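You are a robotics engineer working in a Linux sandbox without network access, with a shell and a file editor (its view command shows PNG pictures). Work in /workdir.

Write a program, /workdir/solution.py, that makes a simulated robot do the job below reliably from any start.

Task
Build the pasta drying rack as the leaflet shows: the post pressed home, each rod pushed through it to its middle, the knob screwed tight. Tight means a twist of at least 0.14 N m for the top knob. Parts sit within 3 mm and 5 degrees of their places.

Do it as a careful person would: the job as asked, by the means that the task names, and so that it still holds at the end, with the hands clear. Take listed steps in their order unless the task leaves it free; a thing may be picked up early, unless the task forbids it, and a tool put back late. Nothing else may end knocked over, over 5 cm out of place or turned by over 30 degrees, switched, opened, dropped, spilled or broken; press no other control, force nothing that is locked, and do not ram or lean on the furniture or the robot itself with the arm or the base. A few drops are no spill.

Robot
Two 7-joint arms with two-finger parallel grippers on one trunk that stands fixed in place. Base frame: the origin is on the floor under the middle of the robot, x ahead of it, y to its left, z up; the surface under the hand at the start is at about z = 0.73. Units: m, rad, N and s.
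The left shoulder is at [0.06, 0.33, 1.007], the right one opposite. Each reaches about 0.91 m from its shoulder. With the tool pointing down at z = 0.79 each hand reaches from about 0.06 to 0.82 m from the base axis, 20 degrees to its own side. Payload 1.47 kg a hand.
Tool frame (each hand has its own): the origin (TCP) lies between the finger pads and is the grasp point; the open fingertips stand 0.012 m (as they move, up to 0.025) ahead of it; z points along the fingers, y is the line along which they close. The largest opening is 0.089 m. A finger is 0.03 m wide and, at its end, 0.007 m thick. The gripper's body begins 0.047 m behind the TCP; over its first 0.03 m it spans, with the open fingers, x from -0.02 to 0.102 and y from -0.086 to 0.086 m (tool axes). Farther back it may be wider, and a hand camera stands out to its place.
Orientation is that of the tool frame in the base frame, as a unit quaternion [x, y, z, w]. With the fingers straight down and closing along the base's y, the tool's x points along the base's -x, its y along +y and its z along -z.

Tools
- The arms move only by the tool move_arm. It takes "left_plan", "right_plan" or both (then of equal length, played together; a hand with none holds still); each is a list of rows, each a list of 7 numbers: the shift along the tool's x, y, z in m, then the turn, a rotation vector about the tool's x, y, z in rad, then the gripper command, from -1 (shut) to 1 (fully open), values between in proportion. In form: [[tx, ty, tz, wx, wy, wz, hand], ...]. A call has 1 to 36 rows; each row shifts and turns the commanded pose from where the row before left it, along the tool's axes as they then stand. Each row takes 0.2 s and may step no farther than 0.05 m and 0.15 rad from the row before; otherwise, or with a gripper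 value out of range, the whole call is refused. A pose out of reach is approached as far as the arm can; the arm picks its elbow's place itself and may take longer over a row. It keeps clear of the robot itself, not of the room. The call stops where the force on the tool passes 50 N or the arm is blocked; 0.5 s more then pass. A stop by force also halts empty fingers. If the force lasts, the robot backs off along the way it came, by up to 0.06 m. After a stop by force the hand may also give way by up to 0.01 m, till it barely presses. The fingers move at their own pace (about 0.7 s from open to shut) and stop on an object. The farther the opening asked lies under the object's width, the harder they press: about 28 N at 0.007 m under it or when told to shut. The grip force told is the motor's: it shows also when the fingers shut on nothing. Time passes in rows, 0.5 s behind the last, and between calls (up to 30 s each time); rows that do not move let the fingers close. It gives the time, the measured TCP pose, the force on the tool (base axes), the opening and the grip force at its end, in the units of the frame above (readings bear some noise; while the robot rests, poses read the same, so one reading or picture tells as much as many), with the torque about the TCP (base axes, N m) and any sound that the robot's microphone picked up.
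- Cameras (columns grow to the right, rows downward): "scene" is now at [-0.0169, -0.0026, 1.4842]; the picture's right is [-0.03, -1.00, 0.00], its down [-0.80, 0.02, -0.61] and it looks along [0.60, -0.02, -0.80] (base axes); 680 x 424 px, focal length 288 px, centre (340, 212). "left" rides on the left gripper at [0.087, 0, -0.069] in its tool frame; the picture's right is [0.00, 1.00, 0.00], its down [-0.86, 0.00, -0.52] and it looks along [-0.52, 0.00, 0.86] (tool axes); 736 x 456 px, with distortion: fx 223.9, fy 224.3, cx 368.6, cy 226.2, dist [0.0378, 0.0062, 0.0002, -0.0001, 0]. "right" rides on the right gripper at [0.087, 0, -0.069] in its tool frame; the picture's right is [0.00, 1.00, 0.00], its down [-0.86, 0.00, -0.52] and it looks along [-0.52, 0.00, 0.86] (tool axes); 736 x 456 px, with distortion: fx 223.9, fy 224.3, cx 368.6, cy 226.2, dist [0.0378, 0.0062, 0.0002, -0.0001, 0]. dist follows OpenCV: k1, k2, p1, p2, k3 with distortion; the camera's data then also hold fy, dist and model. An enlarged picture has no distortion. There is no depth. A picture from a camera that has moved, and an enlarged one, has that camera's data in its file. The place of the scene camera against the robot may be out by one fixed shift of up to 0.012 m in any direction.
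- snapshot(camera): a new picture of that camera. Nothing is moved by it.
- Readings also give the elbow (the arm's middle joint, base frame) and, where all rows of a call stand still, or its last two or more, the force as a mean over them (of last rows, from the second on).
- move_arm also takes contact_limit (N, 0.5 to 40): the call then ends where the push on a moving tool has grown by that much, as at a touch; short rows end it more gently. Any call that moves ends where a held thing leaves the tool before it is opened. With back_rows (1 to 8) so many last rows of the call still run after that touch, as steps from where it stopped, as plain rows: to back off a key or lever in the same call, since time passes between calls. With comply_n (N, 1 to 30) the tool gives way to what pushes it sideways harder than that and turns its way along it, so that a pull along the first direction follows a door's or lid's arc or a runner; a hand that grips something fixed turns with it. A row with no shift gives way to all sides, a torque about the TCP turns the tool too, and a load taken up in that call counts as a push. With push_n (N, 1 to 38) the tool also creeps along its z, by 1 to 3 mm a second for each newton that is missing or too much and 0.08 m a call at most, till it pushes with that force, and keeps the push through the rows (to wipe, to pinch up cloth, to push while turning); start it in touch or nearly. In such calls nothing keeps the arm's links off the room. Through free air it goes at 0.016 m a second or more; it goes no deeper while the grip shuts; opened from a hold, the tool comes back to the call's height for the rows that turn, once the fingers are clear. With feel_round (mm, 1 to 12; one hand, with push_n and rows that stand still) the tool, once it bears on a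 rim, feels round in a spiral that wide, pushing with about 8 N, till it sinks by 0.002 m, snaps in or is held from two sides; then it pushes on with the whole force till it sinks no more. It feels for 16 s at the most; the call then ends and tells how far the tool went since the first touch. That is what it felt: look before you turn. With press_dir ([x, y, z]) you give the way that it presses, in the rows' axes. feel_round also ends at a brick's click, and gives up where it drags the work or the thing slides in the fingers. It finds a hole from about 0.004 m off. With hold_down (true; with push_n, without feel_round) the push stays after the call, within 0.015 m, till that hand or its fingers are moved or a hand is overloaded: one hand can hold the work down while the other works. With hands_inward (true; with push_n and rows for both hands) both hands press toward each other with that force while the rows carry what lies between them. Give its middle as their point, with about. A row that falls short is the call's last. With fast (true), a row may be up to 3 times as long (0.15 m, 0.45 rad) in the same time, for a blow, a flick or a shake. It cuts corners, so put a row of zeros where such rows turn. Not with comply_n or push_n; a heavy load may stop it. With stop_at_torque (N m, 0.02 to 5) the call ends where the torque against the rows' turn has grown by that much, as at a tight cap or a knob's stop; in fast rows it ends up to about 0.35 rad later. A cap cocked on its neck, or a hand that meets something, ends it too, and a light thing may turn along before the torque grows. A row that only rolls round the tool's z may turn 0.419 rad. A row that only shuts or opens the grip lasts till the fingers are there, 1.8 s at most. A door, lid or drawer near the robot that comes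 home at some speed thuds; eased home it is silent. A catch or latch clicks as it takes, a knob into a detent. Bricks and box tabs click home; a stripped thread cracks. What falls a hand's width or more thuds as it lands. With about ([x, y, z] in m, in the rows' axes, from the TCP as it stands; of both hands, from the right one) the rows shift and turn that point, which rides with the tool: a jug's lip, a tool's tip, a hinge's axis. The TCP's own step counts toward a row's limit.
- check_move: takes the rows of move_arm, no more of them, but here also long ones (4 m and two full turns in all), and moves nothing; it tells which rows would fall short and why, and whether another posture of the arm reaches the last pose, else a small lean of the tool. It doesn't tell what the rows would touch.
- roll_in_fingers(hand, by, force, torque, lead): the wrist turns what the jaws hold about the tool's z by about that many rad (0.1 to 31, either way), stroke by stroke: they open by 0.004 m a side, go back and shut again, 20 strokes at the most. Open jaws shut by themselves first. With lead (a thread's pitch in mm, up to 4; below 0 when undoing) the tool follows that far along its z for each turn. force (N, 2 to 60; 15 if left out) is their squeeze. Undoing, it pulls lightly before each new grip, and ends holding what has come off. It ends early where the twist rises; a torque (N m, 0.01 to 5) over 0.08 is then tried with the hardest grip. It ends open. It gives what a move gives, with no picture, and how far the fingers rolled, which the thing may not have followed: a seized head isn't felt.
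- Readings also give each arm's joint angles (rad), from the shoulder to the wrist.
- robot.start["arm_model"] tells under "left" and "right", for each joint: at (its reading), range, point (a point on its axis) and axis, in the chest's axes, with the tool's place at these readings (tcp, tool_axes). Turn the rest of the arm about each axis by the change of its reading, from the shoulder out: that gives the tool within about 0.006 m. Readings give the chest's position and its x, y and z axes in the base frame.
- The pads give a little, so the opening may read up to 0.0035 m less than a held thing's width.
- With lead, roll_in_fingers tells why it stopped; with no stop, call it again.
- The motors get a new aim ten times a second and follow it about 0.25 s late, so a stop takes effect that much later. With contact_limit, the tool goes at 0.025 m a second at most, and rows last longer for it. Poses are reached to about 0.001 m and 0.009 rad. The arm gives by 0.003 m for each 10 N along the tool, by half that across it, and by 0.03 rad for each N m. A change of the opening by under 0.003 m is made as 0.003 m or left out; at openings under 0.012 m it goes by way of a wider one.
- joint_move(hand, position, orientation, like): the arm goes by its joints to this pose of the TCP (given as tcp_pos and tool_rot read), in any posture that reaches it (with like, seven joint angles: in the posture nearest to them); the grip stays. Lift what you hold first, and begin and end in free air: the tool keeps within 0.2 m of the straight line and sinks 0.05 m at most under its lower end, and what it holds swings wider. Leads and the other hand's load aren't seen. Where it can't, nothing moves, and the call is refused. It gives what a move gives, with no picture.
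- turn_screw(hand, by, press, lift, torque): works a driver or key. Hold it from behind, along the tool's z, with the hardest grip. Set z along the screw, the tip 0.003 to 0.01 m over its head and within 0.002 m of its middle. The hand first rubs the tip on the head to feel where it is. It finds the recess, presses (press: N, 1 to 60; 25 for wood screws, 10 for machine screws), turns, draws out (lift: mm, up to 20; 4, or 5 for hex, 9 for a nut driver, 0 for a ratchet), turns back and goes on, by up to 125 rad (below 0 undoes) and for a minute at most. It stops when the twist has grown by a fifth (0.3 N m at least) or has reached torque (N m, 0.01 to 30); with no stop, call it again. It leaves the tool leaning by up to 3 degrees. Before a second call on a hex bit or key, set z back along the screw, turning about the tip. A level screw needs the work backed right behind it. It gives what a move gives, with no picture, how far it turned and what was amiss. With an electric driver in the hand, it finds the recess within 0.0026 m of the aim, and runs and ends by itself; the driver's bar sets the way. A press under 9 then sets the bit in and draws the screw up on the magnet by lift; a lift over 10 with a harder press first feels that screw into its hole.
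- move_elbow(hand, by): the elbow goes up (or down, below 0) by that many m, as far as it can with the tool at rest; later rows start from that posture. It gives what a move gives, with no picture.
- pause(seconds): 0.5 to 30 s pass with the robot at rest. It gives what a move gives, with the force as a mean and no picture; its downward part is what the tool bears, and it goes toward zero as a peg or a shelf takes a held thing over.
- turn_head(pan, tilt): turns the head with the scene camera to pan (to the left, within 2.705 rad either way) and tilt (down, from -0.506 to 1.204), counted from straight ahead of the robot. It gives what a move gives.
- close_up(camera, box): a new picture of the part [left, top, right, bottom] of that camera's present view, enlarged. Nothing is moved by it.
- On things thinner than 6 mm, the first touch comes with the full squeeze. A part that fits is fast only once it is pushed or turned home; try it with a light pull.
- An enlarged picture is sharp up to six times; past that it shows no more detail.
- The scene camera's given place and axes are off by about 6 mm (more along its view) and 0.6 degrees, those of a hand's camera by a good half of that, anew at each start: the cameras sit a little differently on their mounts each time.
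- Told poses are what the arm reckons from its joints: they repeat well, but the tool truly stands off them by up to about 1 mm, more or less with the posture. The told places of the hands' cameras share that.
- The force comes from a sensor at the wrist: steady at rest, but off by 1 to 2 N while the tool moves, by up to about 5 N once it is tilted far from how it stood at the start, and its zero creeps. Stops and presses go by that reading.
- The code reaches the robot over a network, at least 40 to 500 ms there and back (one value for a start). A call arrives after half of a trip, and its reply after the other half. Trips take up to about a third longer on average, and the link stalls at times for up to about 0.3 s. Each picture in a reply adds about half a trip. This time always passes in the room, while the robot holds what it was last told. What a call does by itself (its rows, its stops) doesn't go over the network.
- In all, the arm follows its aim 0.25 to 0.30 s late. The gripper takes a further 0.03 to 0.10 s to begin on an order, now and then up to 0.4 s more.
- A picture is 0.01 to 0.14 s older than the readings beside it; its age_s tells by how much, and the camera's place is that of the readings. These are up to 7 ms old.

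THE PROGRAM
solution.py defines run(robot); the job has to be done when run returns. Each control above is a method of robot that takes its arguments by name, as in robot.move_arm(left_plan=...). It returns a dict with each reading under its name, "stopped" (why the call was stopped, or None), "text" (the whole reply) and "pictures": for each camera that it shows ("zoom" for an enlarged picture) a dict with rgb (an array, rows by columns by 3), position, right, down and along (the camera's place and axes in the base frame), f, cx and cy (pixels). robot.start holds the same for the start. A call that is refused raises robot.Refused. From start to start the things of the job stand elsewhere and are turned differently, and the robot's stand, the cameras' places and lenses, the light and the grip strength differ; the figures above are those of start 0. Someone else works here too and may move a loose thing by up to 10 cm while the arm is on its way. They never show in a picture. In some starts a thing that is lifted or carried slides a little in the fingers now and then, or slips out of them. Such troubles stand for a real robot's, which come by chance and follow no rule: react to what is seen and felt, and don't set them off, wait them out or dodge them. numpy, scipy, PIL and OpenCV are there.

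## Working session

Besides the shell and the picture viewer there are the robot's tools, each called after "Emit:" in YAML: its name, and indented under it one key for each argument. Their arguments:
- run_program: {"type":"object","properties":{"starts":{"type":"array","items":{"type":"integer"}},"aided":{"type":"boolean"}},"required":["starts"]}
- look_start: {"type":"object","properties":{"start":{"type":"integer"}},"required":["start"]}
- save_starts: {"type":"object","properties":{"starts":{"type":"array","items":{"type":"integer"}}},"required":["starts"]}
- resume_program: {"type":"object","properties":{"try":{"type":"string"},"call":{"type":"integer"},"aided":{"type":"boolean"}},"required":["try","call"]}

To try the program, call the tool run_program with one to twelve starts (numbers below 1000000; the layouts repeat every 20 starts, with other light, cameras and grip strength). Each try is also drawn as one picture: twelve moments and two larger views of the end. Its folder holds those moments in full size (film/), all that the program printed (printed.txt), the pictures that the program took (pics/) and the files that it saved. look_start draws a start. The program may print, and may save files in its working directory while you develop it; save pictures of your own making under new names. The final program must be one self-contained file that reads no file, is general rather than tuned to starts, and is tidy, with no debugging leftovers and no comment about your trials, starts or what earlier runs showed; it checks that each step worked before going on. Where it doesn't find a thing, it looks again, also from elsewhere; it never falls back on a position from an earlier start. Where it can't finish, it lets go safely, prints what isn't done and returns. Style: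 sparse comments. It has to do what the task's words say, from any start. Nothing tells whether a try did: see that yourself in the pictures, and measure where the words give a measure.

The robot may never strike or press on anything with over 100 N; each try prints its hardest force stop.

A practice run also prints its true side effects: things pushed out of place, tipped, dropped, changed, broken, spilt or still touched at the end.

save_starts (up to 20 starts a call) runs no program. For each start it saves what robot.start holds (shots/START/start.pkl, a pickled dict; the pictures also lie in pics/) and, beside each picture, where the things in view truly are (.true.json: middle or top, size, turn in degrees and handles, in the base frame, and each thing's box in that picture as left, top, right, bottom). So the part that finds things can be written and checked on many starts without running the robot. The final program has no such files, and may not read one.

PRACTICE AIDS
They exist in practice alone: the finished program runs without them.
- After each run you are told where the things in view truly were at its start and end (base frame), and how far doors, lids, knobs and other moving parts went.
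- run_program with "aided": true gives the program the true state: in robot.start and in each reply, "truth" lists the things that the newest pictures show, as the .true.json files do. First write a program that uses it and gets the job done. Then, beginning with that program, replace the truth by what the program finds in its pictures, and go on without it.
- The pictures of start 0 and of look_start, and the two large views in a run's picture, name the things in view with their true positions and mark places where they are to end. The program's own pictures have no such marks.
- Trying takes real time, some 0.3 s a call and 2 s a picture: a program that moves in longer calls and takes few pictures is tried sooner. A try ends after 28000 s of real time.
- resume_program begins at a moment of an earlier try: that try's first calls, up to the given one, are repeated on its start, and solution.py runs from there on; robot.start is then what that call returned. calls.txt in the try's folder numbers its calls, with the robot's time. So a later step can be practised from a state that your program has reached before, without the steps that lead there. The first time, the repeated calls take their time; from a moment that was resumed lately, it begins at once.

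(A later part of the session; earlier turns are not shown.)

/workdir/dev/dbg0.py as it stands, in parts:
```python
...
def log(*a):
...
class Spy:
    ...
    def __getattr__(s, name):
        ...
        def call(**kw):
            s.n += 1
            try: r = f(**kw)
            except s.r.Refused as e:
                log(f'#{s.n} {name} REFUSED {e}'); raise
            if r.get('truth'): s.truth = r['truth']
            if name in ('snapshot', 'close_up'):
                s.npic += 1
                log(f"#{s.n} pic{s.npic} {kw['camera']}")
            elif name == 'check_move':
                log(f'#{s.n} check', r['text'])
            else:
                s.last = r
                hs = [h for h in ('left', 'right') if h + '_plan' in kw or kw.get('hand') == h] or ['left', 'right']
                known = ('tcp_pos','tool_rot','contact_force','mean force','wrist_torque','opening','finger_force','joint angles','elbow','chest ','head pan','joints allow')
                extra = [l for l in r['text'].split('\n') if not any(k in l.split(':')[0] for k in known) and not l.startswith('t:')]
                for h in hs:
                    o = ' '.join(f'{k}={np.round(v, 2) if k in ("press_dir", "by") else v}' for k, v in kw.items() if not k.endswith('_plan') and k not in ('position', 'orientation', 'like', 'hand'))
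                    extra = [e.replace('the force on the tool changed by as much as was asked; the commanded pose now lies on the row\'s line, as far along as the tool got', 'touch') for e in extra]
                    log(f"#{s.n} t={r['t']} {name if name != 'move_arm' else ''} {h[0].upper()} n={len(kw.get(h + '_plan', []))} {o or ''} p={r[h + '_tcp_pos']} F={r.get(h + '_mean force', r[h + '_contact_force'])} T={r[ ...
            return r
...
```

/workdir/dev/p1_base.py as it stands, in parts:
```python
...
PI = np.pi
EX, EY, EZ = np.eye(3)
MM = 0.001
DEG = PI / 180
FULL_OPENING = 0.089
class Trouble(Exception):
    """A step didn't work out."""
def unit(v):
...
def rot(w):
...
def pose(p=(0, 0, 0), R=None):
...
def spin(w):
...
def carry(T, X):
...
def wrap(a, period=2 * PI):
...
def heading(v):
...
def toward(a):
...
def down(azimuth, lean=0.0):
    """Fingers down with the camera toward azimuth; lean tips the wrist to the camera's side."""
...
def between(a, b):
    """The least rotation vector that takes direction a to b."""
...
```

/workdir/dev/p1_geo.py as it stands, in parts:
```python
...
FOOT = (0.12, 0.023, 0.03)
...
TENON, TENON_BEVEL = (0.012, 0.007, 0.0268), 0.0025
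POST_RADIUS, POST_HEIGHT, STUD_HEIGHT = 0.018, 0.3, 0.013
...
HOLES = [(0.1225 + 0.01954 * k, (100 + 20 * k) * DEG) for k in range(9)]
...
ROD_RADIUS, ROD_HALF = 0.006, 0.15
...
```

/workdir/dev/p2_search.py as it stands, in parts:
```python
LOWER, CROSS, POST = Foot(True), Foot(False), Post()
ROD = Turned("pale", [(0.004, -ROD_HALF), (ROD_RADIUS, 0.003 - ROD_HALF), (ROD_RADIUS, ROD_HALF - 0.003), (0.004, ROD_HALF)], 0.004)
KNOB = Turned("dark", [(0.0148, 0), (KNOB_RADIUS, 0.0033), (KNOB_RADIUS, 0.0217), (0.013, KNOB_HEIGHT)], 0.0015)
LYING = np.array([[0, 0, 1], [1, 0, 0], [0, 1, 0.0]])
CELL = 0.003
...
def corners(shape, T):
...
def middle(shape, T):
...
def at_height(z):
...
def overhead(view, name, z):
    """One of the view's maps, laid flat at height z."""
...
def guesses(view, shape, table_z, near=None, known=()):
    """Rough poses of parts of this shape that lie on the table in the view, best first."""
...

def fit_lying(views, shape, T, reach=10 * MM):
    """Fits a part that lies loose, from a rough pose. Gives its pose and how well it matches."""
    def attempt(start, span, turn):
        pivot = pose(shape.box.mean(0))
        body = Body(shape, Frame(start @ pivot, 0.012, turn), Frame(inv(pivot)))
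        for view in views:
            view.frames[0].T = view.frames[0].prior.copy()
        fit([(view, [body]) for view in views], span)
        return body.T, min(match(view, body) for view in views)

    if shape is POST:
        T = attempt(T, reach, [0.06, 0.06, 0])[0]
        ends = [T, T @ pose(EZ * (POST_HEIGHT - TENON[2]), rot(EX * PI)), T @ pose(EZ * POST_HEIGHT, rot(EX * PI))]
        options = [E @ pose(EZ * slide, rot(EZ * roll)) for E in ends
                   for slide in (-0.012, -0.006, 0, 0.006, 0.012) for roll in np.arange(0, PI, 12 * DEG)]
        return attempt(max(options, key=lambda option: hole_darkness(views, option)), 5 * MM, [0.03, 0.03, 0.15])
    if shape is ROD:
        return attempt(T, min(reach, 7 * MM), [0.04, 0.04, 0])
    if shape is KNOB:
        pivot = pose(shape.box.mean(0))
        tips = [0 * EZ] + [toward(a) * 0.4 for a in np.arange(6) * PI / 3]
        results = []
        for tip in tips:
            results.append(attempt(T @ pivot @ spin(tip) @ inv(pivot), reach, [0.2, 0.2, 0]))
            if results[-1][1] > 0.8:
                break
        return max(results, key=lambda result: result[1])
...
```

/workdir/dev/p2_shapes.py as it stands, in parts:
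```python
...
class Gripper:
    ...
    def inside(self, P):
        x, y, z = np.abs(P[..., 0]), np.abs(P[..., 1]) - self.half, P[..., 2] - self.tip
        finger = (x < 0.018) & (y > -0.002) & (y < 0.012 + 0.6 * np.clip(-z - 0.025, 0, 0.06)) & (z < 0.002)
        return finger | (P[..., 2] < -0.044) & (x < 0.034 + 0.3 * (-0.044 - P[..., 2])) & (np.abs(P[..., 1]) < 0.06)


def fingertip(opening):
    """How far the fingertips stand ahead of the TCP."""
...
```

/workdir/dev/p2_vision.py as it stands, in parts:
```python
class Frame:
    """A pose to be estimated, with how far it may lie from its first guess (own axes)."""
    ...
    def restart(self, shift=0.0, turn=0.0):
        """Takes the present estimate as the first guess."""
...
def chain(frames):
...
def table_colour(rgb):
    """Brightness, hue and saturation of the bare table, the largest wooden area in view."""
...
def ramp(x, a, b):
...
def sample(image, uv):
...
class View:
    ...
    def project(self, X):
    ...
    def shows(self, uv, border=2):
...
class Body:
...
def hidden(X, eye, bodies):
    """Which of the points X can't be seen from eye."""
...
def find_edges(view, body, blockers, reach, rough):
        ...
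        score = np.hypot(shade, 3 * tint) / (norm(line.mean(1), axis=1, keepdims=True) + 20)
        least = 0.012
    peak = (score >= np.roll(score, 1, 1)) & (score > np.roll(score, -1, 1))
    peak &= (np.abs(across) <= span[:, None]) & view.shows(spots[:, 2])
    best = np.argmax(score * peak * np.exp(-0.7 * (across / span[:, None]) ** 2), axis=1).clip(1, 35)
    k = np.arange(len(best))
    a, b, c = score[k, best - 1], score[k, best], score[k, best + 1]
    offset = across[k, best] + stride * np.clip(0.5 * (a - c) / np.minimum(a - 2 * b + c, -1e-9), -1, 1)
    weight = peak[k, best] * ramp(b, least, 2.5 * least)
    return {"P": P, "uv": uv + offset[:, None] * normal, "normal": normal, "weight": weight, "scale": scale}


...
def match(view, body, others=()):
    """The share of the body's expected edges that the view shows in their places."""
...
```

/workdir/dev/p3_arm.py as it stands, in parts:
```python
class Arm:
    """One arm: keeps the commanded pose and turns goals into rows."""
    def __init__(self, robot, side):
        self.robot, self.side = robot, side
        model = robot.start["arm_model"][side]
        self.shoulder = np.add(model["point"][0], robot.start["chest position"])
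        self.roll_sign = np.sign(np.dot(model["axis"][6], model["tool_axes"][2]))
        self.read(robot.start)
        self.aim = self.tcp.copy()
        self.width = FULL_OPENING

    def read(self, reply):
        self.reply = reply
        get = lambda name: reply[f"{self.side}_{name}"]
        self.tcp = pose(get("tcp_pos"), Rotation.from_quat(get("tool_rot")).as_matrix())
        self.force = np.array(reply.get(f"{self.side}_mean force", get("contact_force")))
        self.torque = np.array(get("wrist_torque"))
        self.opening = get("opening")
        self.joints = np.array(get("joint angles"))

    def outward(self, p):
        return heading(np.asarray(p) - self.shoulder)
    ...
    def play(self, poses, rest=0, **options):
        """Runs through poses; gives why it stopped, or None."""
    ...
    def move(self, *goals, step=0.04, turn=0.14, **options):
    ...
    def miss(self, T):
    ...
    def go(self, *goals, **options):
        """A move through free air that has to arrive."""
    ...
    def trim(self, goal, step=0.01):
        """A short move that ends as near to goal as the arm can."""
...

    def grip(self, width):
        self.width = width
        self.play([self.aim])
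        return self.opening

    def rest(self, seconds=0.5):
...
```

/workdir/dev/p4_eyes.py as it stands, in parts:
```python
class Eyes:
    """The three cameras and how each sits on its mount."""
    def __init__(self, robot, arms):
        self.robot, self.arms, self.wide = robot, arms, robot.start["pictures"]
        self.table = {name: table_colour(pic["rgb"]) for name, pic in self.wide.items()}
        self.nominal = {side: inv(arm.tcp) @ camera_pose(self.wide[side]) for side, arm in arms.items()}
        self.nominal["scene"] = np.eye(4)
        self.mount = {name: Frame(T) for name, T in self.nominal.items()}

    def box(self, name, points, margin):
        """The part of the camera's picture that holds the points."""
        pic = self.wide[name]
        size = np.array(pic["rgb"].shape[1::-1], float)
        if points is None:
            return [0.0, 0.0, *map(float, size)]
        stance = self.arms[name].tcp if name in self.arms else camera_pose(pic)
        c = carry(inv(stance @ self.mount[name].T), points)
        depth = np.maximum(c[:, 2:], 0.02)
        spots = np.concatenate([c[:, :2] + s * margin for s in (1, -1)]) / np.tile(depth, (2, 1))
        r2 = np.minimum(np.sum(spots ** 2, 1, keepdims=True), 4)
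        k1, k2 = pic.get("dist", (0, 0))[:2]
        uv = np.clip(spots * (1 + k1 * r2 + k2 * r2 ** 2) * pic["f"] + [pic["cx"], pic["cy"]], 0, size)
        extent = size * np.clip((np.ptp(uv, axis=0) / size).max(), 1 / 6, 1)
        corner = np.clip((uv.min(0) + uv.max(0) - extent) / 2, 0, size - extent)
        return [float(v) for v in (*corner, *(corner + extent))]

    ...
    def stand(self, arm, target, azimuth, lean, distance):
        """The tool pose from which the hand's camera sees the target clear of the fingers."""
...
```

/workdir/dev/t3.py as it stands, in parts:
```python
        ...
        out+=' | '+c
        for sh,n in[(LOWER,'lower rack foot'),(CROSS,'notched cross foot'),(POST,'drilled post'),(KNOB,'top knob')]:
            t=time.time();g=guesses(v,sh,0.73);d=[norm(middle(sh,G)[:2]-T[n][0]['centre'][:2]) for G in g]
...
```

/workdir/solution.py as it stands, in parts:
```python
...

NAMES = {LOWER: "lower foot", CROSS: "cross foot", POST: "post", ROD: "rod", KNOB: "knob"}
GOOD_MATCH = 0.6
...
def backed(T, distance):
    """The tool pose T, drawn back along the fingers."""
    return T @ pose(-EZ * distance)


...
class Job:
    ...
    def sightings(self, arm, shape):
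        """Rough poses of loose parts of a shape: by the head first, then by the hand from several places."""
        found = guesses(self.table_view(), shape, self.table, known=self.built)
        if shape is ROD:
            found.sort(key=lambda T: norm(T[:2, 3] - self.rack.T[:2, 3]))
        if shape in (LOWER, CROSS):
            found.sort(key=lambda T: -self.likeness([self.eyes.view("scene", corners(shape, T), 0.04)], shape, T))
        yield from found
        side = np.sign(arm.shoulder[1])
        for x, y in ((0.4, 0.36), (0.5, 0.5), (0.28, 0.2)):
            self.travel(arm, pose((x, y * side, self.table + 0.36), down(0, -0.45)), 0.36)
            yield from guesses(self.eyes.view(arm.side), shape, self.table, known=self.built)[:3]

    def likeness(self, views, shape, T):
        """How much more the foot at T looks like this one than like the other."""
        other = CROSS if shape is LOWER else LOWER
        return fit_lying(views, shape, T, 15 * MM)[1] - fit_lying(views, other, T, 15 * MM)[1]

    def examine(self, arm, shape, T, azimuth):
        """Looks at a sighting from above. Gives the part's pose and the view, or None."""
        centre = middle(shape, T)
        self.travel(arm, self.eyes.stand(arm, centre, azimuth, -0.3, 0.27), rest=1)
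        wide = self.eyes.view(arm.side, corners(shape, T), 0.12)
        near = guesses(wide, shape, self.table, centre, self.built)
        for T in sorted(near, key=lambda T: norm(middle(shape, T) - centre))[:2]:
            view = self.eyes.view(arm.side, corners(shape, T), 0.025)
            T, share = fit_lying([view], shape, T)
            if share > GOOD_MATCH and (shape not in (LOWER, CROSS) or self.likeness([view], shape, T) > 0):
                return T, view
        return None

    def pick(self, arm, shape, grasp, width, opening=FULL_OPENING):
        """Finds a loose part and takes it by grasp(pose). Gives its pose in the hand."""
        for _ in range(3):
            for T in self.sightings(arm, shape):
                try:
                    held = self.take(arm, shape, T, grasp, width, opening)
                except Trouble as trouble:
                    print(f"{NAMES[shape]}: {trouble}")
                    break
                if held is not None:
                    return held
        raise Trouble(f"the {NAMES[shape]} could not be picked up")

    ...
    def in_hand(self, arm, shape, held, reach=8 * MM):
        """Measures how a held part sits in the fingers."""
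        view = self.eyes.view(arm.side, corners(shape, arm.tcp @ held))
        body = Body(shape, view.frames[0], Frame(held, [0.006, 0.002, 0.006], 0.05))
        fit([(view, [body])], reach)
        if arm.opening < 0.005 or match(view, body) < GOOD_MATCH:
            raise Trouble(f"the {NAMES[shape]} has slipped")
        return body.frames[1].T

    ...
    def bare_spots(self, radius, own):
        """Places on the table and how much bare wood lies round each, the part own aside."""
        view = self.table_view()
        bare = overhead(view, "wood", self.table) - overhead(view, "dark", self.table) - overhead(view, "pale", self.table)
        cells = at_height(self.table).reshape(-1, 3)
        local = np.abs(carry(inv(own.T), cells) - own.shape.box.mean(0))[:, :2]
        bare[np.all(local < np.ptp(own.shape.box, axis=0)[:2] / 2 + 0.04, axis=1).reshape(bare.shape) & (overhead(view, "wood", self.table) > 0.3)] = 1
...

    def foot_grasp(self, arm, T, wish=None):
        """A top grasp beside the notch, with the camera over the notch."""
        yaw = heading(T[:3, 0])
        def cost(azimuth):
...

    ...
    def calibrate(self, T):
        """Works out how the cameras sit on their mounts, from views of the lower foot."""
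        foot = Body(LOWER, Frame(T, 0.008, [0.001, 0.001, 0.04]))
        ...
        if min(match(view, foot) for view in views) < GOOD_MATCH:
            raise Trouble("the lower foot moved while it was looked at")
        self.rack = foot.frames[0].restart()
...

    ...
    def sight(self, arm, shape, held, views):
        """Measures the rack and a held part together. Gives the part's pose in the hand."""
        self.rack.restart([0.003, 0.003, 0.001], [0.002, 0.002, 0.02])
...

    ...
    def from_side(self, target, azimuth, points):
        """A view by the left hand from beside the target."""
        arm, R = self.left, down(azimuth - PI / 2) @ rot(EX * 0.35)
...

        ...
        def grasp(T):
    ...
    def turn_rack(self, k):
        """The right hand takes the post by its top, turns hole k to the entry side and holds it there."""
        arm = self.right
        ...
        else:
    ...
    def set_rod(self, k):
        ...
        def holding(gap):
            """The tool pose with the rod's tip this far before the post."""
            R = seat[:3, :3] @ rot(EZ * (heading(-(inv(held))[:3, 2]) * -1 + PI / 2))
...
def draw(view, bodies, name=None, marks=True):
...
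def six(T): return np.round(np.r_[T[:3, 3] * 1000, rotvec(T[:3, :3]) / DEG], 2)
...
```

View /workdir/m.png

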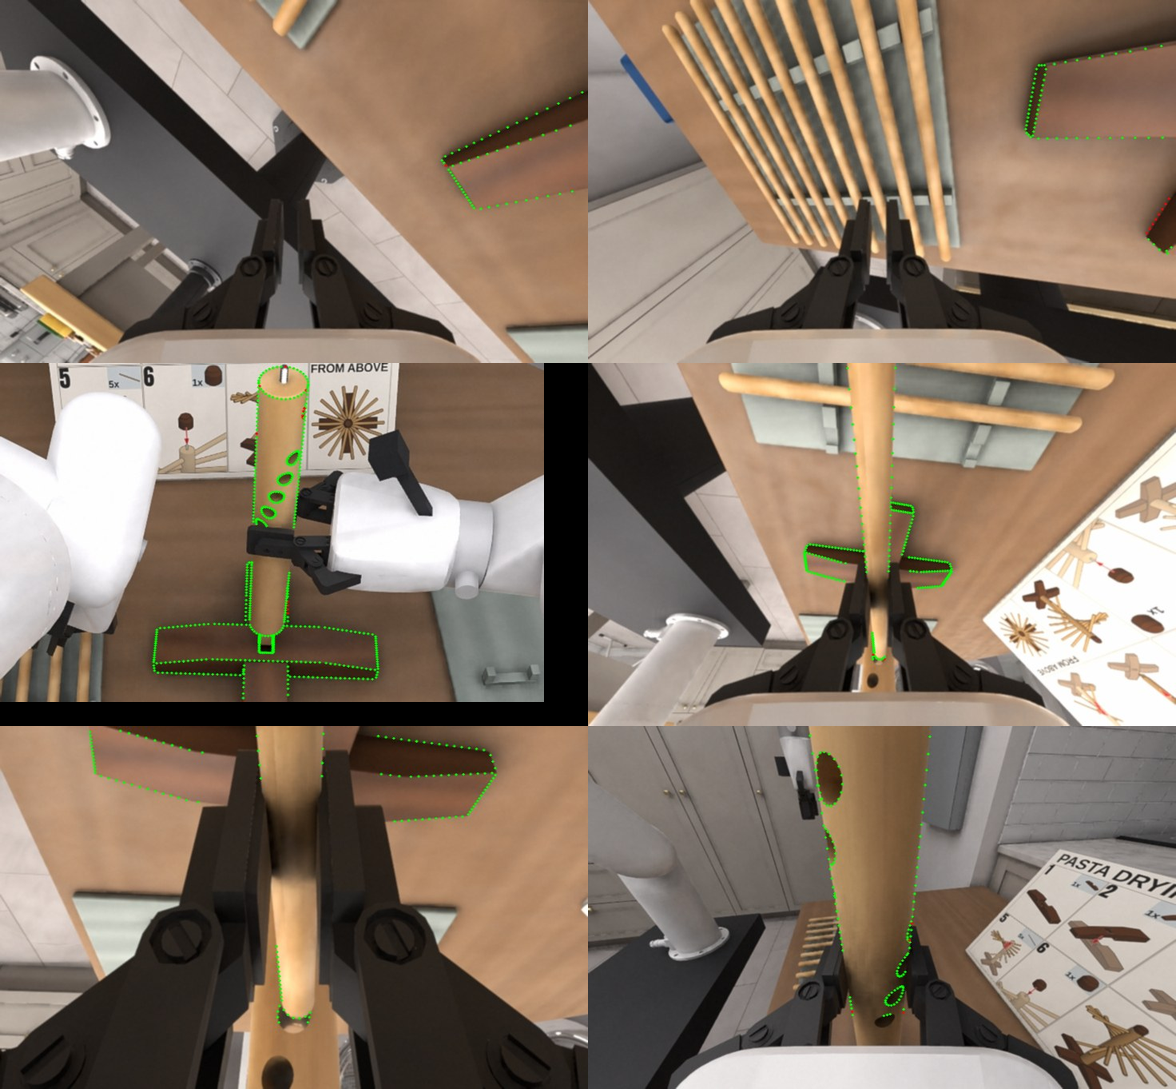

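```bash
cd /workdir && cp -r dev dev_old1 && python3 - <<'EOF'
import re
def sub(path, a, b, n=1):
    s = open(path).read()
    assert a in s, (path, a)
    open(path, 'w').write(s.replace(a, b, n))

sub('dev/p2_shapes.py', "finger = (x < 0.018) & (y > -0.002) & (y < 0.012 + 0.6 * np.clip(-z - 0.025, 0, 0.06)) & (z < 0.002)\n        return finger | (P[..., 2] < -0.044) & (x < 0.034 + 0.3 * (-0.044 - P[..., 2])) & (np.abs(P[..., 1]) < 0.06)",
 "finger = (x < 0.017) & (y > -0.0003) & (y < 0.012 + 0.6 * np.clip(-z - 0.01, 0, 0.06)) & (z < 0.002)\n        return finger | (P[..., 2] < -0.045) & (x < 0.032 + 0.3 * (-0.045 - P[..., 2])) & (np.abs(P[..., 1]) < 0.06)")
sub('dev/p2_vision.py', "weight = peak[k, best] * ramp(b, least, 2.5 * least)",
 "weight = peak[k, best] * ramp(b, least, 2.5 * least) * ramp(sample(view.maps[\"wood\"], spots[:, 2]).max(1), 0.1, 0.4)")
sub('dev/p2_search.py', "def fit_lying(", '''def slide_to_ends(views, T, reach):
    """How far along itself the rod at T has to go to cover what the views show of it."""
    n = int(reach / MM)
    X = carry(T, np.outer(np.arange(-ROD_HALF / MM - n, ROD_HALF / MM + n + 1) * MM, EZ))
    gain = np.zeros(len(X))
    for view in views:
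        uv, depth = view.project(X)
        seen = view.shows(uv) & (depth > 0.03) & ~hidden(X, chain(view.frames)[:3, 3], view.hands)
        gain += seen * (sample(view.maps["pale"], uv.clip(-9, 9999))[:] - 0.5)
    shifts = np.arange(-n, n + 1)
    return shifts[np.argmax(np.convolve(gain, np.ones(len(X) - 2 * n), "valid") - 0.05 * np.abs(shifts))] * MM


def fit_lying('''.replace("[:] - 0.5", " - 0.5"))
sub('dev/p2_search.py', "        return attempt(T, min(reach, 7 * MM), [0.04, 0.04, 0])\n",
 "        T = attempt(T, min(reach, 7 * MM), [0.04, 0.04, 0])[0]\n        return attempt(T @ pose(EZ * slide_to_ends(views, T, 0.15)), 4 * MM, [0.04, 0.04, 0])\n")
sub('dev/p4_eyes.py', '''        self.robot, self.arms, self.wide = robot, arms, robot.start["pictures"]
        self.table = {name: table_colour(pic["rgb"]) for name, pic in self.wide.items()}
''', '''        self.robot, self.arms = robot, arms
        pictures = robot.start["pictures"]
        self.wide = {name: dict(pic, rgb=None, size=pic["rgb"].shape[1::-1]) for name, pic in pictures.items()}
        self.table = {name: table_colour(pic["rgb"]) for name, pic in pictures.items()}
''')
sub('dev/p4_eyes.py', 'size = np.array(pic["rgb"].shape[1::-1], float)', 'size = np.array(pic["size"], float)')
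sub('dev/p3_arm.py', "        self.width = FULL_OPENING\n", "        self.width = FULL_OPENING\n        self.source = None\n")
sub('dev/p3_arm.py', "        self.read(robot.start)\n", "        self.heard = []\n        self.read(robot.start)\n")
sub('dev/p3_arm.py', '''        self.joints = np.array(get("joint angles"))
''', '''        self.joints = np.array(get("joint angles"))
        self.heard += [line for line in reply["text"].splitlines() if line.startswith("heard")]
''')
sub('dev/p3_arm.py', "    def grip(self, width):", '''    def take_posture(self, joints):
        """Swings the elbow, with the tool staying where it is."""
        self.read(self.robot.joint_move(hand=self.side, position=self.aim[:3, 3].tolist(), like=joints,
                                        orientation=Rotation.from_matrix(self.aim[:3, :3]).as_quat().tolist()))
        self.aim = self.tcp.copy()

    def grip(self, width):''')
EOF
cat > dev/p5_job.py <<'EOF'
NAMES = {LOWER: "lower foot", CROSS: "cross foot", POST: "post", ROD: "rod", KNOB: "knob"}
GOOD_MATCH = 0.6
ELBOW_OUT = [0.86, -0.78, -0.84, 2.18, -0.56, 1.55, 0.2]
ENTRY = 95 * DEG  # the side from which the rods go in
DROOP = 1.4 * DEG  # of a half-inserted rod, from the play in its hole
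ROD_LEAN = 0.2


def levelled(T):
    return pose(T[:3, 3], rot(between(T[:3, 2], EZ)) @ T[:3, :3])


def backed(T, distance):
    """The tool pose T, drawn back along the fingers."""
    return T @ pose(-EZ * distance)


def raised(T, height):
    return pose(EZ * height) @ T


def lengthwise(p, axis, up):
    """A rod's frame at p: z along axis, y as near to up as can be."""
    side = unit(np.cross(up, axis))
    return pose(p, np.column_stack([side, np.cross(axis, side), axis]))


def rod_hold(along, depth, lean=ROD_LEAN):
    """The tool's pose in a rod's frame, with the hand's camera toward z."""
    R = LYING.T @ down(0, lean)
    return pose(along * EZ - depth * R[:, 2], R)


class Bench:
    """Finding, taking and measuring parts round the rack."""

    def __init__(self, robot):
        self.robot = robot
        self.left, self.right = Arm(robot, "left"), Arm(robot, "right")
        self.eyes = Eyes(robot, {"left": self.left, "right": self.right})
        self.table = 0.73
        self.rack = self.post = self.last_rod = None
        self.built = []

    def from_rack(self, p):
        return (np.asarray(p) - self.rack.T[:3, 3]) * [1, 1, 0]

    def travel(self, arm, goal, height=0.14, **options):
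        """Goes to goal, crossing at least this high over the table, and over the rack if that is in the way."""
        if self.post and norm(self.from_rack(np.linspace(arm.aim[:3, 3], goal[:3, 3], 30)), axis=1).min() < 0.17:
            height = max(height, 0.39)
        z = self.table + height
        way = [raised(arm.aim, z - arm.aim[2, 3])] if arm.aim[2, 3] < z - 0.005 else []
        if goal[2, 3] < z - 0.005:
            way.append(raised(goal, z - goal[2, 3]))
        arm.go(*way, goal, **options)

    def park(self, *arms):
        for arm in arms:
            goal = pose(arm.shoulder * [1, 1, 0] + [0.33, 0.12 * np.sign(arm.shoulder[1]), self.table + 0.32], down(0))
            if arm.miss(goal)[0] > 0.01:
                self.travel(arm, goal, 0.3)
            if norm(arm.joints - ELBOW_OUT) > 0.3:
                arm.take_posture(ELBOW_OUT)

    def table_view(self):
        area = [(x, y, self.table) for x in (0.25, 0.85) for y in (-0.7, 0.7)]
        return self.eyes.view("scene", np.array(area))

    def bare_spots(self, radius, own=None):
        """Places on the table and how much bare wood lies round each, the part own aside."""
        view = self.table_view()
        wood, dark, pale = (overhead(view, name, self.table) for name in ("wood", "dark", "pale"))
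        bare, cells = wood - dark - pale > 0.4, at_height(self.table)
        if own:
            local = np.abs(carry(inv(own.T), cells) - own.shape.box.mean(0))[..., :2]
            bare |= np.all(local < np.ptp(own.shape.box, axis=0)[:2] / 2 + 0.04, axis=2) & (wood > 0.3)
        room = cv2.distanceTransform(cv2.medianBlur(bare.astype(np.uint8), 5), cv2.DIST_L2, 5) * CELL
        return cells.reshape(-1, 3), np.minimum(room.ravel(), radius)

    def sightings(self, arm, shape):
        """Rough poses of loose parts of a shape: by the head first, then by the hand from several places."""
        if shape is ROD and self.last_rod is not None:
            yield self.last_rod
        self.park(arm)
        found = guesses(self.table_view(), shape, self.table, known=self.built)
        if shape is ROD:
            found.sort(key=lambda T: norm(self.from_rack(T[:3, 3])))
        if shape in (LOWER, CROSS):
            found.sort(key=lambda T: -self.likeness([self.eyes.view("scene", corners(shape, T), 0.04)], shape, T))
        yield from found[:4]
        side = np.sign(arm.shoulder[1])
        for x, y in ((0.4, 0.36), (0.5, 0.5), (0.28, 0.25)):
            self.travel(arm, pose((x, y * side, self.table + 0.38), down(0, -0.45)), 0.38)
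            yield from guesses(self.eyes.view(arm.side), shape, self.table, known=self.built)[:3]

    def likeness(self, views, shape, T):
        """How much more the foot at T looks like this one than like the other."""
        other = CROSS if shape is LOWER else LOWER
        return fit_lying(views, shape, T, 15 * MM)[1] - fit_lying(views, other, T, 15 * MM)[1]

    def examine(self, arm, shape, T, grasp):
        """Looks at a sighting from above. Gives the part's pose and the view, or None."""
        distance = 0.19 + np.ptp(shape.box, axis=0).max() / 3
        for _ in range(3):
            centre, hand = middle(shape, T), grasp(T)
            lean = -hand[:3, 2] @ toward(heading(hand[:3, 0])) if shape is KNOB else -0.3
            self.travel(arm, self.eyes.stand(arm, centre, heading(hand[:3, 0]), lean, distance), rest=1)
            near = guesses(self.eyes.view(arm.side, corners(shape, T), 0.12), shape, self.table, centre, self.built)
            for T in sorted(near, key=lambda T: norm(middle(shape, T) - centre))[:3]:
                view = self.eyes.view(arm.side, corners(shape, T), 0.025)
                T, share = fit_lying([view], shape, T)
                if share > GOOD_MATCH and (shape not in (LOWER, CROSS) or self.likeness([view], shape, T) > 0):
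                    break
            else:
                return None
            if norm(middle(shape, T) - centre) < 0.045:
                return T, view
        return None

    def pick(self, arm, shape, grasp, width, opening=FULL_OPENING):
        """Finds a loose part and takes it by grasp(pose). Gives its pose in the hand."""
        arm.width = opening
        for T in self.sightings(arm, shape):
            for _ in range(3):
                seen = self.examine(arm, shape, T, grasp)
                if not seen:
                    break
                T = seen[0]
                held = self.take(arm, shape, *seen, grasp, width)
                if held is not None:
                    return held
        raise Trouble(f"no {NAMES[shape]} could be picked up")

    def take(self, arm, shape, T, first_view, grasp, width):
        """Closes in on a part and grips it. Gives its pose in the hand, or None if it has moved or was missed."""
        self.travel(arm, backed(grasp(T), 0.07), 0.07, rest=1)
        body = Body(shape, Frame(T, 0.003, 0.02))
        view = self.eyes.view(arm.side, corners(shape, T))
        fit([(first_view, [body]), (view, [body])], 3 * MM)
        if match(view, body) < GOOD_MATCH:
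            return None
        goal, opening = grasp(body.T), arm.width
        stopped = arm.move(backed(goal, 0.05), goal, step=0.02, contact_limit=6)
        if (stopped and arm.miss(goal)[0] > 3 * MM) or abs(arm.grip(0) - width + 0.0015) > 0.004:
            self.let_go(arm, opening)
            return None
        arm.source = goal
        return inv(arm.tcp) @ body.T

    def in_hand(self, arm, shape, held):
        """Measures how a held part sits in the fingers."""
        view = self.eyes.view(arm.side, corners(shape, arm.tcp @ held), 0.02)
        body = Body(shape, view.frames[0], Frame(held, [0.006, 0.002, 0.006], 0.05))
        fit([(view, [body])], 8 * MM)
        if arm.opening < 0.005 or match(view, body) < GOOD_MATCH:
            raise Trouble(f"the {NAMES[shape]} has slipped")
        return body.frames[1].T

    def let_go(self, arm, opening=FULL_OPENING):
        arm.grip(opening)
        arm.source = None
        arm.go(backed(arm.aim, 0.06))

    def put_down(self, arm, goal):
        """Sets the held part on the table with the tool at goal."""
        self.travel(arm, raised(goal, 0.04), max(arm.aim[2, 3] - self.table, 0.2), step=0.025, turn=0.1)
        arm.move(raised(goal, -0.012), step=0.004, contact_limit=4)
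        self.let_go(arm, arm.opening + 0.008)

    def measure(self, views, extra=(), reach=4 * MM):
        """Fits the rack, and the extra bodies with it. Gives how well the feet match in the best view."""
        self.rack.restart([0.003, 0.003, 0.001], [0.002, 0.002, 0.02])
        self.eyes.mount["scene"].restart(0.001, 0.001)
        fit([(view, self.built + list(extra)) for view in views], reach)
        self.eyes.mount["scene"].restart()
        self.rack.restart()
        return max(match(view, foot, [*self.built, *extra]) for view in views for foot in self.built[:2])

    def sight(self, arm, shape, held, views):
        """Measures the rack and a held part together. Gives the part's pose in the hand."""
        part = Body(shape, Frame(arm.tcp, 0.003, 0.03), Frame(held))
        if self.measure(views, [part]) < GOOD_MATCH:
            raise Trouble("the rack is not where it was")
        if max(match(view, part, self.built) for view in views) < GOOD_MATCH:
            raise Trouble(f"the {NAMES[shape]} has slipped")
        return inv(arm.tcp) @ part.T

    def rack_points(self):
        top = 0.36 if self.post else 0.04
        return carry(self.rack.T, [(x, y, z) for x in (-0.12, 0.12) for y in (-0.12, 0.12) for z in (0, top)])

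    def find_rack(self):
        """Looks for the rack afresh, in case it has been shifted."""
        before, wide = self.rack.T.copy(), self.table_view()
        starts = [before]
        for T in guesses(wide, LOWER, self.table, before[:3, 3]):
            turn = wrap(heading(T[:3, 0]) - heading(before[:3, 0]), PI / min(len(self.built), 2))
            starts.append(pose([*T[:2, 3], self.table], rot(EZ * turn) @ before[:3, :3]))
        for start in starts:
            self.rack.T = start
            view = self.eyes.view("scene", self.rack_points(), 0.03)
            self.rack.restart([0.01, 0.01, 0], [0, 0, 0.08])
            fit([(view, self.built[:3])], 12 * MM)
            if self.measure([view]) > GOOD_MATCH:
                return
        self.rack.T = before
        raise Trouble("the rack can't be made out")

    def from_side(self, target, points):
        """A view by the left hand from beside the target."""
        arm, azimuth = self.left, 1.7
        R = down(azimuth - PI / 2) @ rot(-EX * 0.45)
        arm.width = 0.01
        goal = pose(target + 0.19 * toward(azimuth) + 0.14 * EZ - R @ self.eyes.mount[arm.side].T[:3, 3], R)
        if arm.miss(goal)[0] > 0.01:
            self.travel(arm, goal, goal[2, 3] - self.table, rest=2)
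        return self.eyes.view(arm.side, points)

    def recover(self):
        """Frees both hands, laying back what they carry, and parks them."""
        for arm in (self.left, self.right):
            arm.rest()
            arm.aim = arm.tcp.copy()
            if arm.source is not None and arm.opening > 0.005:
                arm.go(raised(arm.aim, 0.05), step=0.01)
                self.put_down(arm, arm.source)
            else:
                self.let_go(arm, min(arm.opening + 0.02, FULL_OPENING))
            self.park(arm)


class Job(Bench):
    """The leaflet's steps."""

    def foot_grasp(self, arm, T, wish=None):
        """A top grasp beside the notch, with the camera over the notch."""
        yaw = heading(T[:3, 0])

        def cost(azimuth):
            turns = [wrap(azimuth - arm.outward(T[:3, 3]))]
            if wish is not None:
                turns.append(turns[0] + wrap(wish - azimuth, PI))
            return max(np.abs(turns))

        flip = min((0, PI), key=lambda flip: cost(yaw + flip))
        return T @ spin(EZ * flip) @ pose((-0.045, 0, 0.027), down(0))

    def set_lower_foot(self):
        """Lays the lower foot where both hands reach it and the rods will have room."""
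        self.park(self.left, self.right)
        T = next(self.sightings(self.right, LOWER), None)
        if T is None:
            raise Trouble("no lower foot was found")
        cells, room = self.bare_spots(0.17, Body(LOWER, Frame(T)))
        reach = np.maximum(*(norm((cells - arm.shoulder)[:, :2], axis=1) for arm in (self.left, self.right)))
        spot = cells[np.argmax(room - 0.7 * np.maximum(reach - 0.58, 0) - 0.15 * norm(cells - T[:3, 3], axis=1))]
        yaw = ENTRY - HOLES[0][1]
        arm = self.left if T[1, 3] > 0 else self.right
        held = self.pick(arm, LOWER, lambda T: self.foot_grasp(arm, T, yaw), 2 * FOOT[1])
        now = heading((arm.tcp @ held)[:3, 0])
        goal = pose(spot, rot(EZ * (now + wrap(yaw - now, PI))))
        arm.go(raised(arm.aim, 0.05), raised(goal, 0.05) @ inv(held), step=0.025, rest=1)
        held = self.in_hand(arm, LOWER, held)
        arm.move(raised(goal, 0.012) @ inv(held), step=0.02)
        arm.move(raised(goal, -0.008) @ inv(held), step=0.003, contact_limit=4)
        T = levelled(arm.tcp @ held)
        self.let_go(arm)
        self.calibrate(T)

    def calibrate(self, T):
        """Works out how the cameras sit on their mounts, from views of the lower foot."""
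        foot = Body(LOWER, Frame(T, 0.008, [0.001, 0.001, 0.04]))
        views = []
        for arm, other in ((self.left, self.right), (self.right, self.left)):
            self.park(other)
            for turn, lean, distance in ((1.6, 0.15, 0.19), (1.6, -0.55, 0.25), (0, -0.2, 0.2), (-1.6, -0.55, 0.25), (-1.6, 0.15, 0.19)):
                self.travel(arm, self.eyes.stand(arm, T[:3, 3], arm.outward(T[:3, 3]) + turn, lean, distance), 0.08, rest=1)
                views.append(self.eyes.view(arm.side, corners(LOWER, T), 0.02))
        self.park(self.right)
        views.append(self.eyes.view("scene", corners(LOWER, T), 0.03))
        for name, mount in self.eyes.mount.items():
            mount.restart(*((0.01, 0.012) if name == "scene" else (0.005, 0.008)))
        fit([(view, [foot]) for view in views], 15 * MM)
        failed = min(match(view, foot) for view in views) < GOOD_MATCH
        for mount in self.eyes.mount.values():
            mount.T = mount.prior if failed else mount.T
            mount.restart()
        if failed:
            raise Trouble("the lower foot moved while it was looked at")
        self.rack = foot.frames[0].restart()
        self.table = self.rack.T[2, 3]
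        self.built = [foot]

    def mate(self, arm, home, depth):
        """Lowers the held part from depth above home into its seat and presses it."""
        arm.trim(raised(home, depth + 0.003), 0.003)
        arm.move(raised(home, -0.002), step=0.002, contact_limit=5)
        press = [float(v) for v in arm.aim[:3, :3].T @ -EZ]
        if arm.tcp[2, 3] - home[2, 3] > depth - 0.003:
            arm.play([arm.aim] * 3, push_n=15, feel_round=3, press_dir=press)
        arm.play([arm.aim] * 10, push_n=25, press_dir=press)
        arm.aim = arm.tcp.copy()
        if arm.tcp[2, 3] - home[2, 3] > depth / 2:
            raise Trouble("the part did not go into its seat")

    def set_cross_foot(self):
        arm = self.right
        held = self.pick(arm, CROSS, lambda T: self.foot_grasp(arm, T), 2 * FOOT[1])
        outward = toward(arm.outward(self.rack.T[:3, 3]))
        seat = max((spin(EZ * PI / 2), spin(EZ * -PI / 2)), key=lambda S: (self.rack.T @ S @ inv(held))[:3, 0] @ outward)
        arm.go(raised(arm.aim, 0.08), *(raised(self.rack.T @ seat, height) @ inv(held) for height in (0.09, 0.05)), step=0.025, rest=1)
        held = self.in_hand(arm, CROSS, held)
        for height in (0.036, 0.019):
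            arm.trim(raised(self.rack.T @ seat, height) @ inv(held))
            held = self.sight(arm, CROSS, held, [self.eyes.view(name, self.rack_points()) for name in (arm.side, "scene")])
        self.mate(arm, self.rack.T @ seat @ inv(held), 0.015)
        self.let_go(arm)
        self.built.append(Body(CROSS, self.rack, Frame(seat)))

    def post_grasp(self, T):
        side = unit(np.cross(T[:3, 2], EZ))
        return pose(carry(T, 0.15 * EZ) + 0.005 * EZ, np.column_stack([T[:3, 2], side, np.cross(T[:3, 2], side)]))

    def set_post(self):
        arm = self.right
        held = self.pick(arm, POST, self.post_grasp, 2 * POST_RADIUS, 0.062)
        top = FOOT[2] * EZ
        outward = toward(arm.outward(self.rack.T[:3, 3]))
        seat = max((pose(top), pose(top, rot(EZ * PI))), key=lambda S: (self.rack.T @ S @ inv(held))[:3, 2] @ outward)
        arm.go(raised(arm.aim, 0.22), raised(self.rack.T @ seat, 0.07) @ inv(held), step=0.025, turn=0.1, rest=1)
        held = self.in_hand(arm, POST, held)
        mouth = carry(self.rack.T, top)
        area = mouth + np.array([(x, y, z) for x in (-0.04, 0.04) for y in (-0.04, 0.04) for z in (-0.03, 0.1)])
        for height in (0.039, 0.031):
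            arm.trim(raised(self.rack.T @ seat, height) @ inv(held))
            views = [self.from_side(mouth, area), self.eyes.view("scene", np.vstack([area, mouth + 0.34 * EZ]))]
            held = self.sight(arm, POST, held, views)
        self.mate(arm, self.rack.T @ seat @ inv(held), TENON[2])
        self.let_go(arm)
        self.post = Body(POST, self.rack, Frame(seat))
        self.built.append(self.post)
        arm.go(backed(arm.aim, 0.14))

    def post_top(self):
        return carry(self.post.T, POST_HEIGHT * EZ)

    def press_post(self):
        """Presses the post home with a fingertip on either side of its stud."""
        arm = self.right
        self.park(self.left, arm)
        self.find_rack()
        arm.width = 0.015
        goal = pose(self.post_top() + fingertip(arm.width) * EZ, down(ENTRY - PI))
        self.travel(arm, raised(goal, 0.025), rest=1)
        arm.move(raised(goal, -0.005), step=0.004, contact_limit=4)
        arm.play([arm.aim] * 12, push_n=38)
        arm.aim = arm.tcp.copy()
        arm.go(raised(goal, 0.04))
        arm.heard.clear()
        self.left.heard.clear()

    def turn_rack(self, k):
        """The right hand takes the post by its top, turns hole k to the entry side and holds it there."""
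        arm = self.right
        turn = wrap(ENTRY - heading(self.post.T[:3, :3] @ toward(HOLES[k][1])), PI)
        top = self.post_top() - 0.012 * EZ
        start, end = pose(top, down(ENTRY - PI - turn)), pose(top, down(ENTRY - PI))
        if arm.miss(start)[0] > 0.01:
            arm.width = 0.065
            self.travel(arm, raised(start, 0.06), 0.38)
            arm.move(start, step=0.02, contact_limit=6)
        else:
            arm.grip(0.048)
        arm.trim(start)
        if abs(arm.grip(0) - 2 * POST_RADIUS) > 0.003:
            raise Trouble("the post's top was missed")
        arm.go(end, raised(end, -0.002), turn=0.07, rest=1)
        self.rack.T = pose(top, rot(EZ * turn)) @ pose(-top) @ self.rack.T

    def rod_grasp(self, T):
        back = T[:3, 2] * np.sign(T[:3, 2] @ toward(self.left.outward(T[:3, 3]) + 0.5))
        hold = rod_hold(-0.025, 0.0165) if T[2, 3] - self.table > 0.018 else rod_hold(-0.025, 0.0215, 0.05)
        return lengthwise(T[:3, 3], back, EZ) @ hold

    def feed(self, goal, zero):
        """Slides the held rod along its hole till the tool is at goal, giving way to side loads."""
        arm = self.left
        way = unit(goal[:3, 3] - arm.aim[:3, 3])
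        ease, stops = [], 0
        while stops < 5:
            start = ease[0] if ease else arm.aim
            left = (goal[:3, 3] - start[:3, 3]) @ way
            stopped = arm.move(*ease, pose(way * min(left, 0.045)) @ start, step=0.0025, contact_limit=3, rest=3)
            if arm.opening < 0.005:
                raise Trouble("the rod has slipped")
            if left <= 0.045 and not stopped:
                return True
            stops += bool(stopped)
            side = np.cross(way, np.cross(arm.force - zero, way))
            shift = unit(side) * (0.5 + 0.3 * min(norm(side), 4)) * MM * (norm(side) > 0.8) - way * 0.002 * bool(stopped)
            ease = [pose(shift) @ arm.aim] if shift.any() else []
        return False

    def enter_rod(self, k):
        """Brings a rod and pushes its tip through hole k."""
        arm = self.left
        self.turn_rack(k)
        held = self.pick(arm, ROD, self.rod_grasp, 2 * ROD_RADIUS, 0.019)
        self.last_rod = arm.tcp @ held
        height, angle = HOLES[k]
        hole = lengthwise(height * EZ, toward(angle) * np.sign(self.post.T[:3, :3] @ toward(angle) @ toward(ENTRY)), EZ)
        hole = self.post.frames[1].T @ hole

        def holding(gap):
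            """The tool pose with the rod's tip this far before the post."""
            rod = lengthwise(held[:3, 3], held[:3, 2] * np.sign(held[0, 2]), -EZ)
            return self.rack.T @ hole @ pose(EZ * (POST_RADIUS + gap + ROD_HALF)) @ inv(rod)

        over = raised(holding(0.06), 0.03)
        arm.go(raised(arm.aim, 0.012), raised(arm.aim, over[2, 3] - arm.aim[2, 3]), over, holding(0.025), step=0.03, turn=0.12, rest=1)
        through = -2 * POST_RADIUS - 0.01
        for _ in range(3):
            for gap in (0.025, 0.008):
                arm.go(holding(gap), step=0.01, rest=2)
                mouth = carry(self.rack.T @ hole, POST_RADIUS * EZ)
                views = [self.eyes.view(arm.side), self.eyes.view(arm.side, np.array([mouth, arm.tcp[:3, 3]]), 0.03),
                         self.eyes.view("scene", np.vstack([self.rack_points(), corners(ROD, arm.tcp @ held)]))]
                held = self.sight(arm, ROD, held, views)
            arm.trim(holding(0.004))
            if self.feed(holding(through), arm.force):
                arm.source = None
                self.built.append(Body(ROD, self.rack, Frame(hole), Frame(pose(EZ * (POST_RADIUS + through + ROD_HALF)))))
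                return
            arm.move(holding(0.025), step=0.003, contact_limit=15)
        raise Trouble("the rod would not go into its hole")

    def rod_offset(self, rod):
        """Measures how far the rod's middle stands out of the post, toward the left hand."""
        arm, seat = self.left, rod.frames[2]
        views = [self.eyes.view(arm.side), self.eyes.view("scene", np.vstack([self.rack_points(), corners(ROD, rod.T)]))]
        slide = slide_to_ends(views[:1], rod.T, 0.03)
        seat.T = seat.T @ pose(EZ * slide * (abs(slide) > 0.004))
        seat.restart([0.0003, 0.0003, 0.005], [0.015, 0.015, 0])
        self.measure(views)
        seat.restart()
        if match(views[0], rod, self.built) < GOOD_MATCH:
            raise Trouble("the rod is not where it was left")
        return seat.T[2, 3]

    def centre_rod(self):
        """Takes the newest rod by its end and pushes it to its middle."""
        arm, rod = self.left, self.built[-1]
        seat, hold = rod.frames[2], rod_hold(ROD_HALF - 0.025, 0.008)
        for _ in range(5):
            axis, offset = chain(rod.frames[:2]), seat.T[2, 3]
            seat.T = spin(EX * DROOP * (offset > POST_RADIUS)) @ pose(EZ * offset)
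            arm.grip(0.028)
            arm.go(rod.T @ hold, step=0.02, rest=3)
            zero = arm.force
            offset = self.rod_offset(rod)
            if abs(offset) < 1.2 * MM:
                arm.go(pose(axis[:3, 2] * 0.1) @ arm.aim, step=0.025)
                return
            axis = chain(rod.frames[:2])
            held = inv(arm.tcp) @ axis @ spin(EX * DROOP * (offset > POST_RADIUS)) @ pose(EZ * offset)
            held[1, 3] -= carry(held, (ROD_HALF - 0.025) * EZ)[1]
            if abs(arm.grip(0) - 2 * ROD_RADIUS) > 0.003:
                raise Trouble("the rod's end was missed")
            start = axis @ pose(EZ * offset) @ inv(held)
            if offset > POST_RADIUS:
                arm.go(raised(start, 0.001), step=0.002, rest=3)
            self.feed(axis @ inv(held) if offset > POST_RADIUS else pose(-axis[:3, 2] * offset) @ arm.aim, zero)
            seat.T = pose(EZ * (inv(axis) @ arm.tcp @ held)[2, 3])
        raise Trouble("the rod would not go to its middle")

    def steps(self):
        yield "lay the lower foot", self.set_lower_foot, ()
        yield "fit the cross foot", self.set_cross_foot, ()
        yield "stand the post in the feet", self.set_post, ()
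        yield "press the post home", self.press_post, ()
        for k in range(len(HOLES)):
            yield f"put in rod {k + 1}", self.enter_rod, (k,)
            yield f"push rod {k + 1} to its middle", self.centre_rod, ()

    def attempt(self, name, step, arguments):
        for again in range(1):
            try:
                if again and self.rack:
                    self.find_rack()
                step(*arguments)
                return True
            except (Trouble, self.robot.Refused) as trouble:
                print(f"{name}: {trouble}")
        return False

    def work(self, first=0):
        steps = list(self.steps())[first:]
        while steps and self.attempt(*steps[0]):
            steps.pop(0)
        if steps:
            print("not done:", "; ".join(name for name, _, _ in steps))


def run(robot):
    Job(robot).work()
EOF
cat > dev/dbg1.py <<'EOF'

_n = [0]
_fit = fit
def fit(scenes, reach=8 * MM):
    _fit(scenes, reach); _last[:] = [scenes]
_last = [None]
def show(tag, scenes=None):
    scenes = scenes or _last[0]
    _n[0] += 1
    for k, (v, b) in enumerate(scenes):
        draw(v, b, f'd{_n[0]:03d}_{tag}_{k}.jpg')
    log(f'  d{_n[0]:03d}', tag, [[round(float(match(v, x, b)), 2) for x in (b if len(b) < 5 else b[:3] + b[-1:])] for v, b in scenes])
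def _hook(cls, name, after):
    if not hasattr(cls, name): return
    f = getattr(cls, name)
    def g(self, *a, **k):
        try: r = f(self, *a, **k)
        except Trouble as e:
            log('  TROUBLE in', name, e)
            if _last[0] and name in ('in_hand', 'calibrate', 'sight', 'rod_offset', 'find_rack'): show('bad_' + name)
            raise
        after(self, r, *a, **k); return r
    setattr(cls, name, g)
def _ex(self, r, arm, shape, *a):
    log('  examine', NAMES[shape], None if r is None else (six(r[0]), middle(shape, r[0])))
    if r is None and _last[0]: show('bad_examine')
def _truth(self, word, near):
    t = self.robot.truth
    if t:
        c = [x['centre'] for x in t if word in x['name']]
        if c: return min(c, key=lambda p: norm(np.subtract(p, near)))
_hook(Job, 'examine', _ex)
_hook(Job, 'take', lambda self, r, arm, shape, *a: (log('  held', None if r is None else six(r)), show('take' if r is not None else 'bad_take')))
_hook(Job, 'in_hand', lambda self, r, arm, shape, held, *a, **k: (log('  in hand', six(inv(held) @ r)), show('inhand')))
_hook(Job, 'sight', lambda self, r, arm, shape, held, *a, **k: (log('  sight: held moved', six(inv(held) @ r), 'rack', six(self.rack.T)), show('sight')))
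_hook(Job, 'rod_offset', lambda self, r, rod: (log('  rod offset', six(rod.frames[2].T), 'at', rod.T[:3, 3], 'rack', six(self.rack.T), 'true', _truth(self, 'drying rod', rod.T[:3, 3]), _truth(self, 'drilled post', rod.T[:3, 3])), show('offset')))
_hook(Job, 'find_rack', lambda self, r: (log('  find rack', six(self.rack.T)), show('rack')))
_hook(Job, 'calibrate', lambda self, r, *a: (log('  calib', six(self.rack.T), {n: six(inv(self.eyes.nominal[n]) @ m.T) for n, m in self.eyes.mount.items()}), log('  calib', [round(float(match(v, b[0])), 2) for v, b in _last[0]])))
_hook(Job, 'mate', lambda self, r, arm, home, *a, **k: log('  mate end', six(inv(home) @ arm.tcp)))
_hook(Arm, 'trim', lambda self, r, goal, *a, **k: log('  trim', six(inv(goal) @ self.tcp)))

_G = dict(LOWER=LOWER, CROSS=CROSS, POST=POST, ROD=ROD, KNOB=KNOB, Frame=Frame, Body=Body, Arm=Arm, Eyes=Eyes, Job=Job)
def save_job(job, path):
    class P(_pk.Pickler):
        def persistent_id(s, o):
            if o is job.robot: return 'robot'
            for k, v in _G.items():
                if o is v: return k
    with open(path, 'wb') as f: P(f, 4).dump(job)
def load_job(robot, path):
    class U(_pk.Unpickler):
        def persistent_load(s, k): return robot if k == 'robot' else _G[k]
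    job = U(open(path, 'rb')).load()
    return job
_attempt = Job.attempt
def _att(self, name, *a):
    for arm in (self.left, self.right): arm.reply = {k: v for k, v in arm.reply.items() if k != 'pictures'}
    i = [s[0] for s in self.steps()].index(name)
    log(f'== step {i} {name} after call {self.robot.n} cpu {_time.process_time():.0f} wall {_time.time() - _t0:.0f}')
    save_job(self, f'ck{i:02d}.pkl')
    return _attempt(self, name, *a)
Job.attempt = _att
_t0 = _time.time()
_run = run
RESUME = None
def run(robot):
    import traceback
    try:
        robot = Spy(robot)
        if RESUME:
            job = load_job(robot, f'/workdir/runs/{RESUME[0]}/ck{RESUME[1]:02d}.pkl')
            robot.n = RESUME[2]
            if len(RESUME) > 3: RESUME[3](job)
            else: job.work(RESUME[1])
        else: _run(robot)
        log(f'== end cpu {_time.process_time():.0f} wall {_time.time() - _t0:.0f}')
    except Exception:
        log(traceback.format_exc()); print(traceback.format_exc()[-600:])
EOF
sed -i "s/q={\[round(v, 1) for v in r\[h + '_joint angles'\]\]}/q={[round(v, 1) for v in r[h + '_joint angles']]} ey={r[h + '_elbow'][1]:.2f}/" dev/dbg0.py
dev/build.sh dev; python3 - <<'EOF'
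import pickle
s=pickle.load(open('/workdir/shots/0/start.pkl','rb')); print([k for k in s]); print(s['text'][:200]); print({k:(v if k!='rgb' else 0) for k,v in s['pictures']['left'].items()})
EOF
```

```text
['stopped', 'text', 't', 'left_tcp_pos', 'left_tool_rot', 'left_contact_force', 'left_wrist_torque', 'left_opening', 'left_finger_force', 'left_joint angles', 'left_elbow', 'right_tcp_pos', 'right_tool_rot', 'right_contact_force', 'right_wrist_torque', 'right_opening', 'right_finger_force', 'right_joint angles', 'right_elbow', 'chest position', 'chest axes', 'head pan, tilt', 'pictures', 'arm_model']
t: 0.0
left_tcp_pos: [0.425, 0.183, 1.0367]
left_tool_rot: [0.0, 1.0, 0.0, 0.0]
left_contact_force: [0.1, 0.1, 0.0]
left_wrist_torque: [-0.02, 0.01, 0.0]
left_opening: 0.0888
left_finger_force: 0.1
le
{'position': array([0.3382, 0.1834, 1.1063]), 'right': array([7.e-04, 1.e+00, 1.e-03]), 'down': array([ 0.8559, -0.0011,  0.517 ]), 'along': array([ 5.170e-01,  5.000e-04, -8.559e-01]), 'f': 223.9, 'cx': 368.6, 'cy': 226.2, 'fy': 224.3, 'dist': array([ 0.0378,  0.0062,  0.0002, -0.0001,  0.    ]), 'model': 'radial', 'age_s': 0.065, 'rgb': 0}
```

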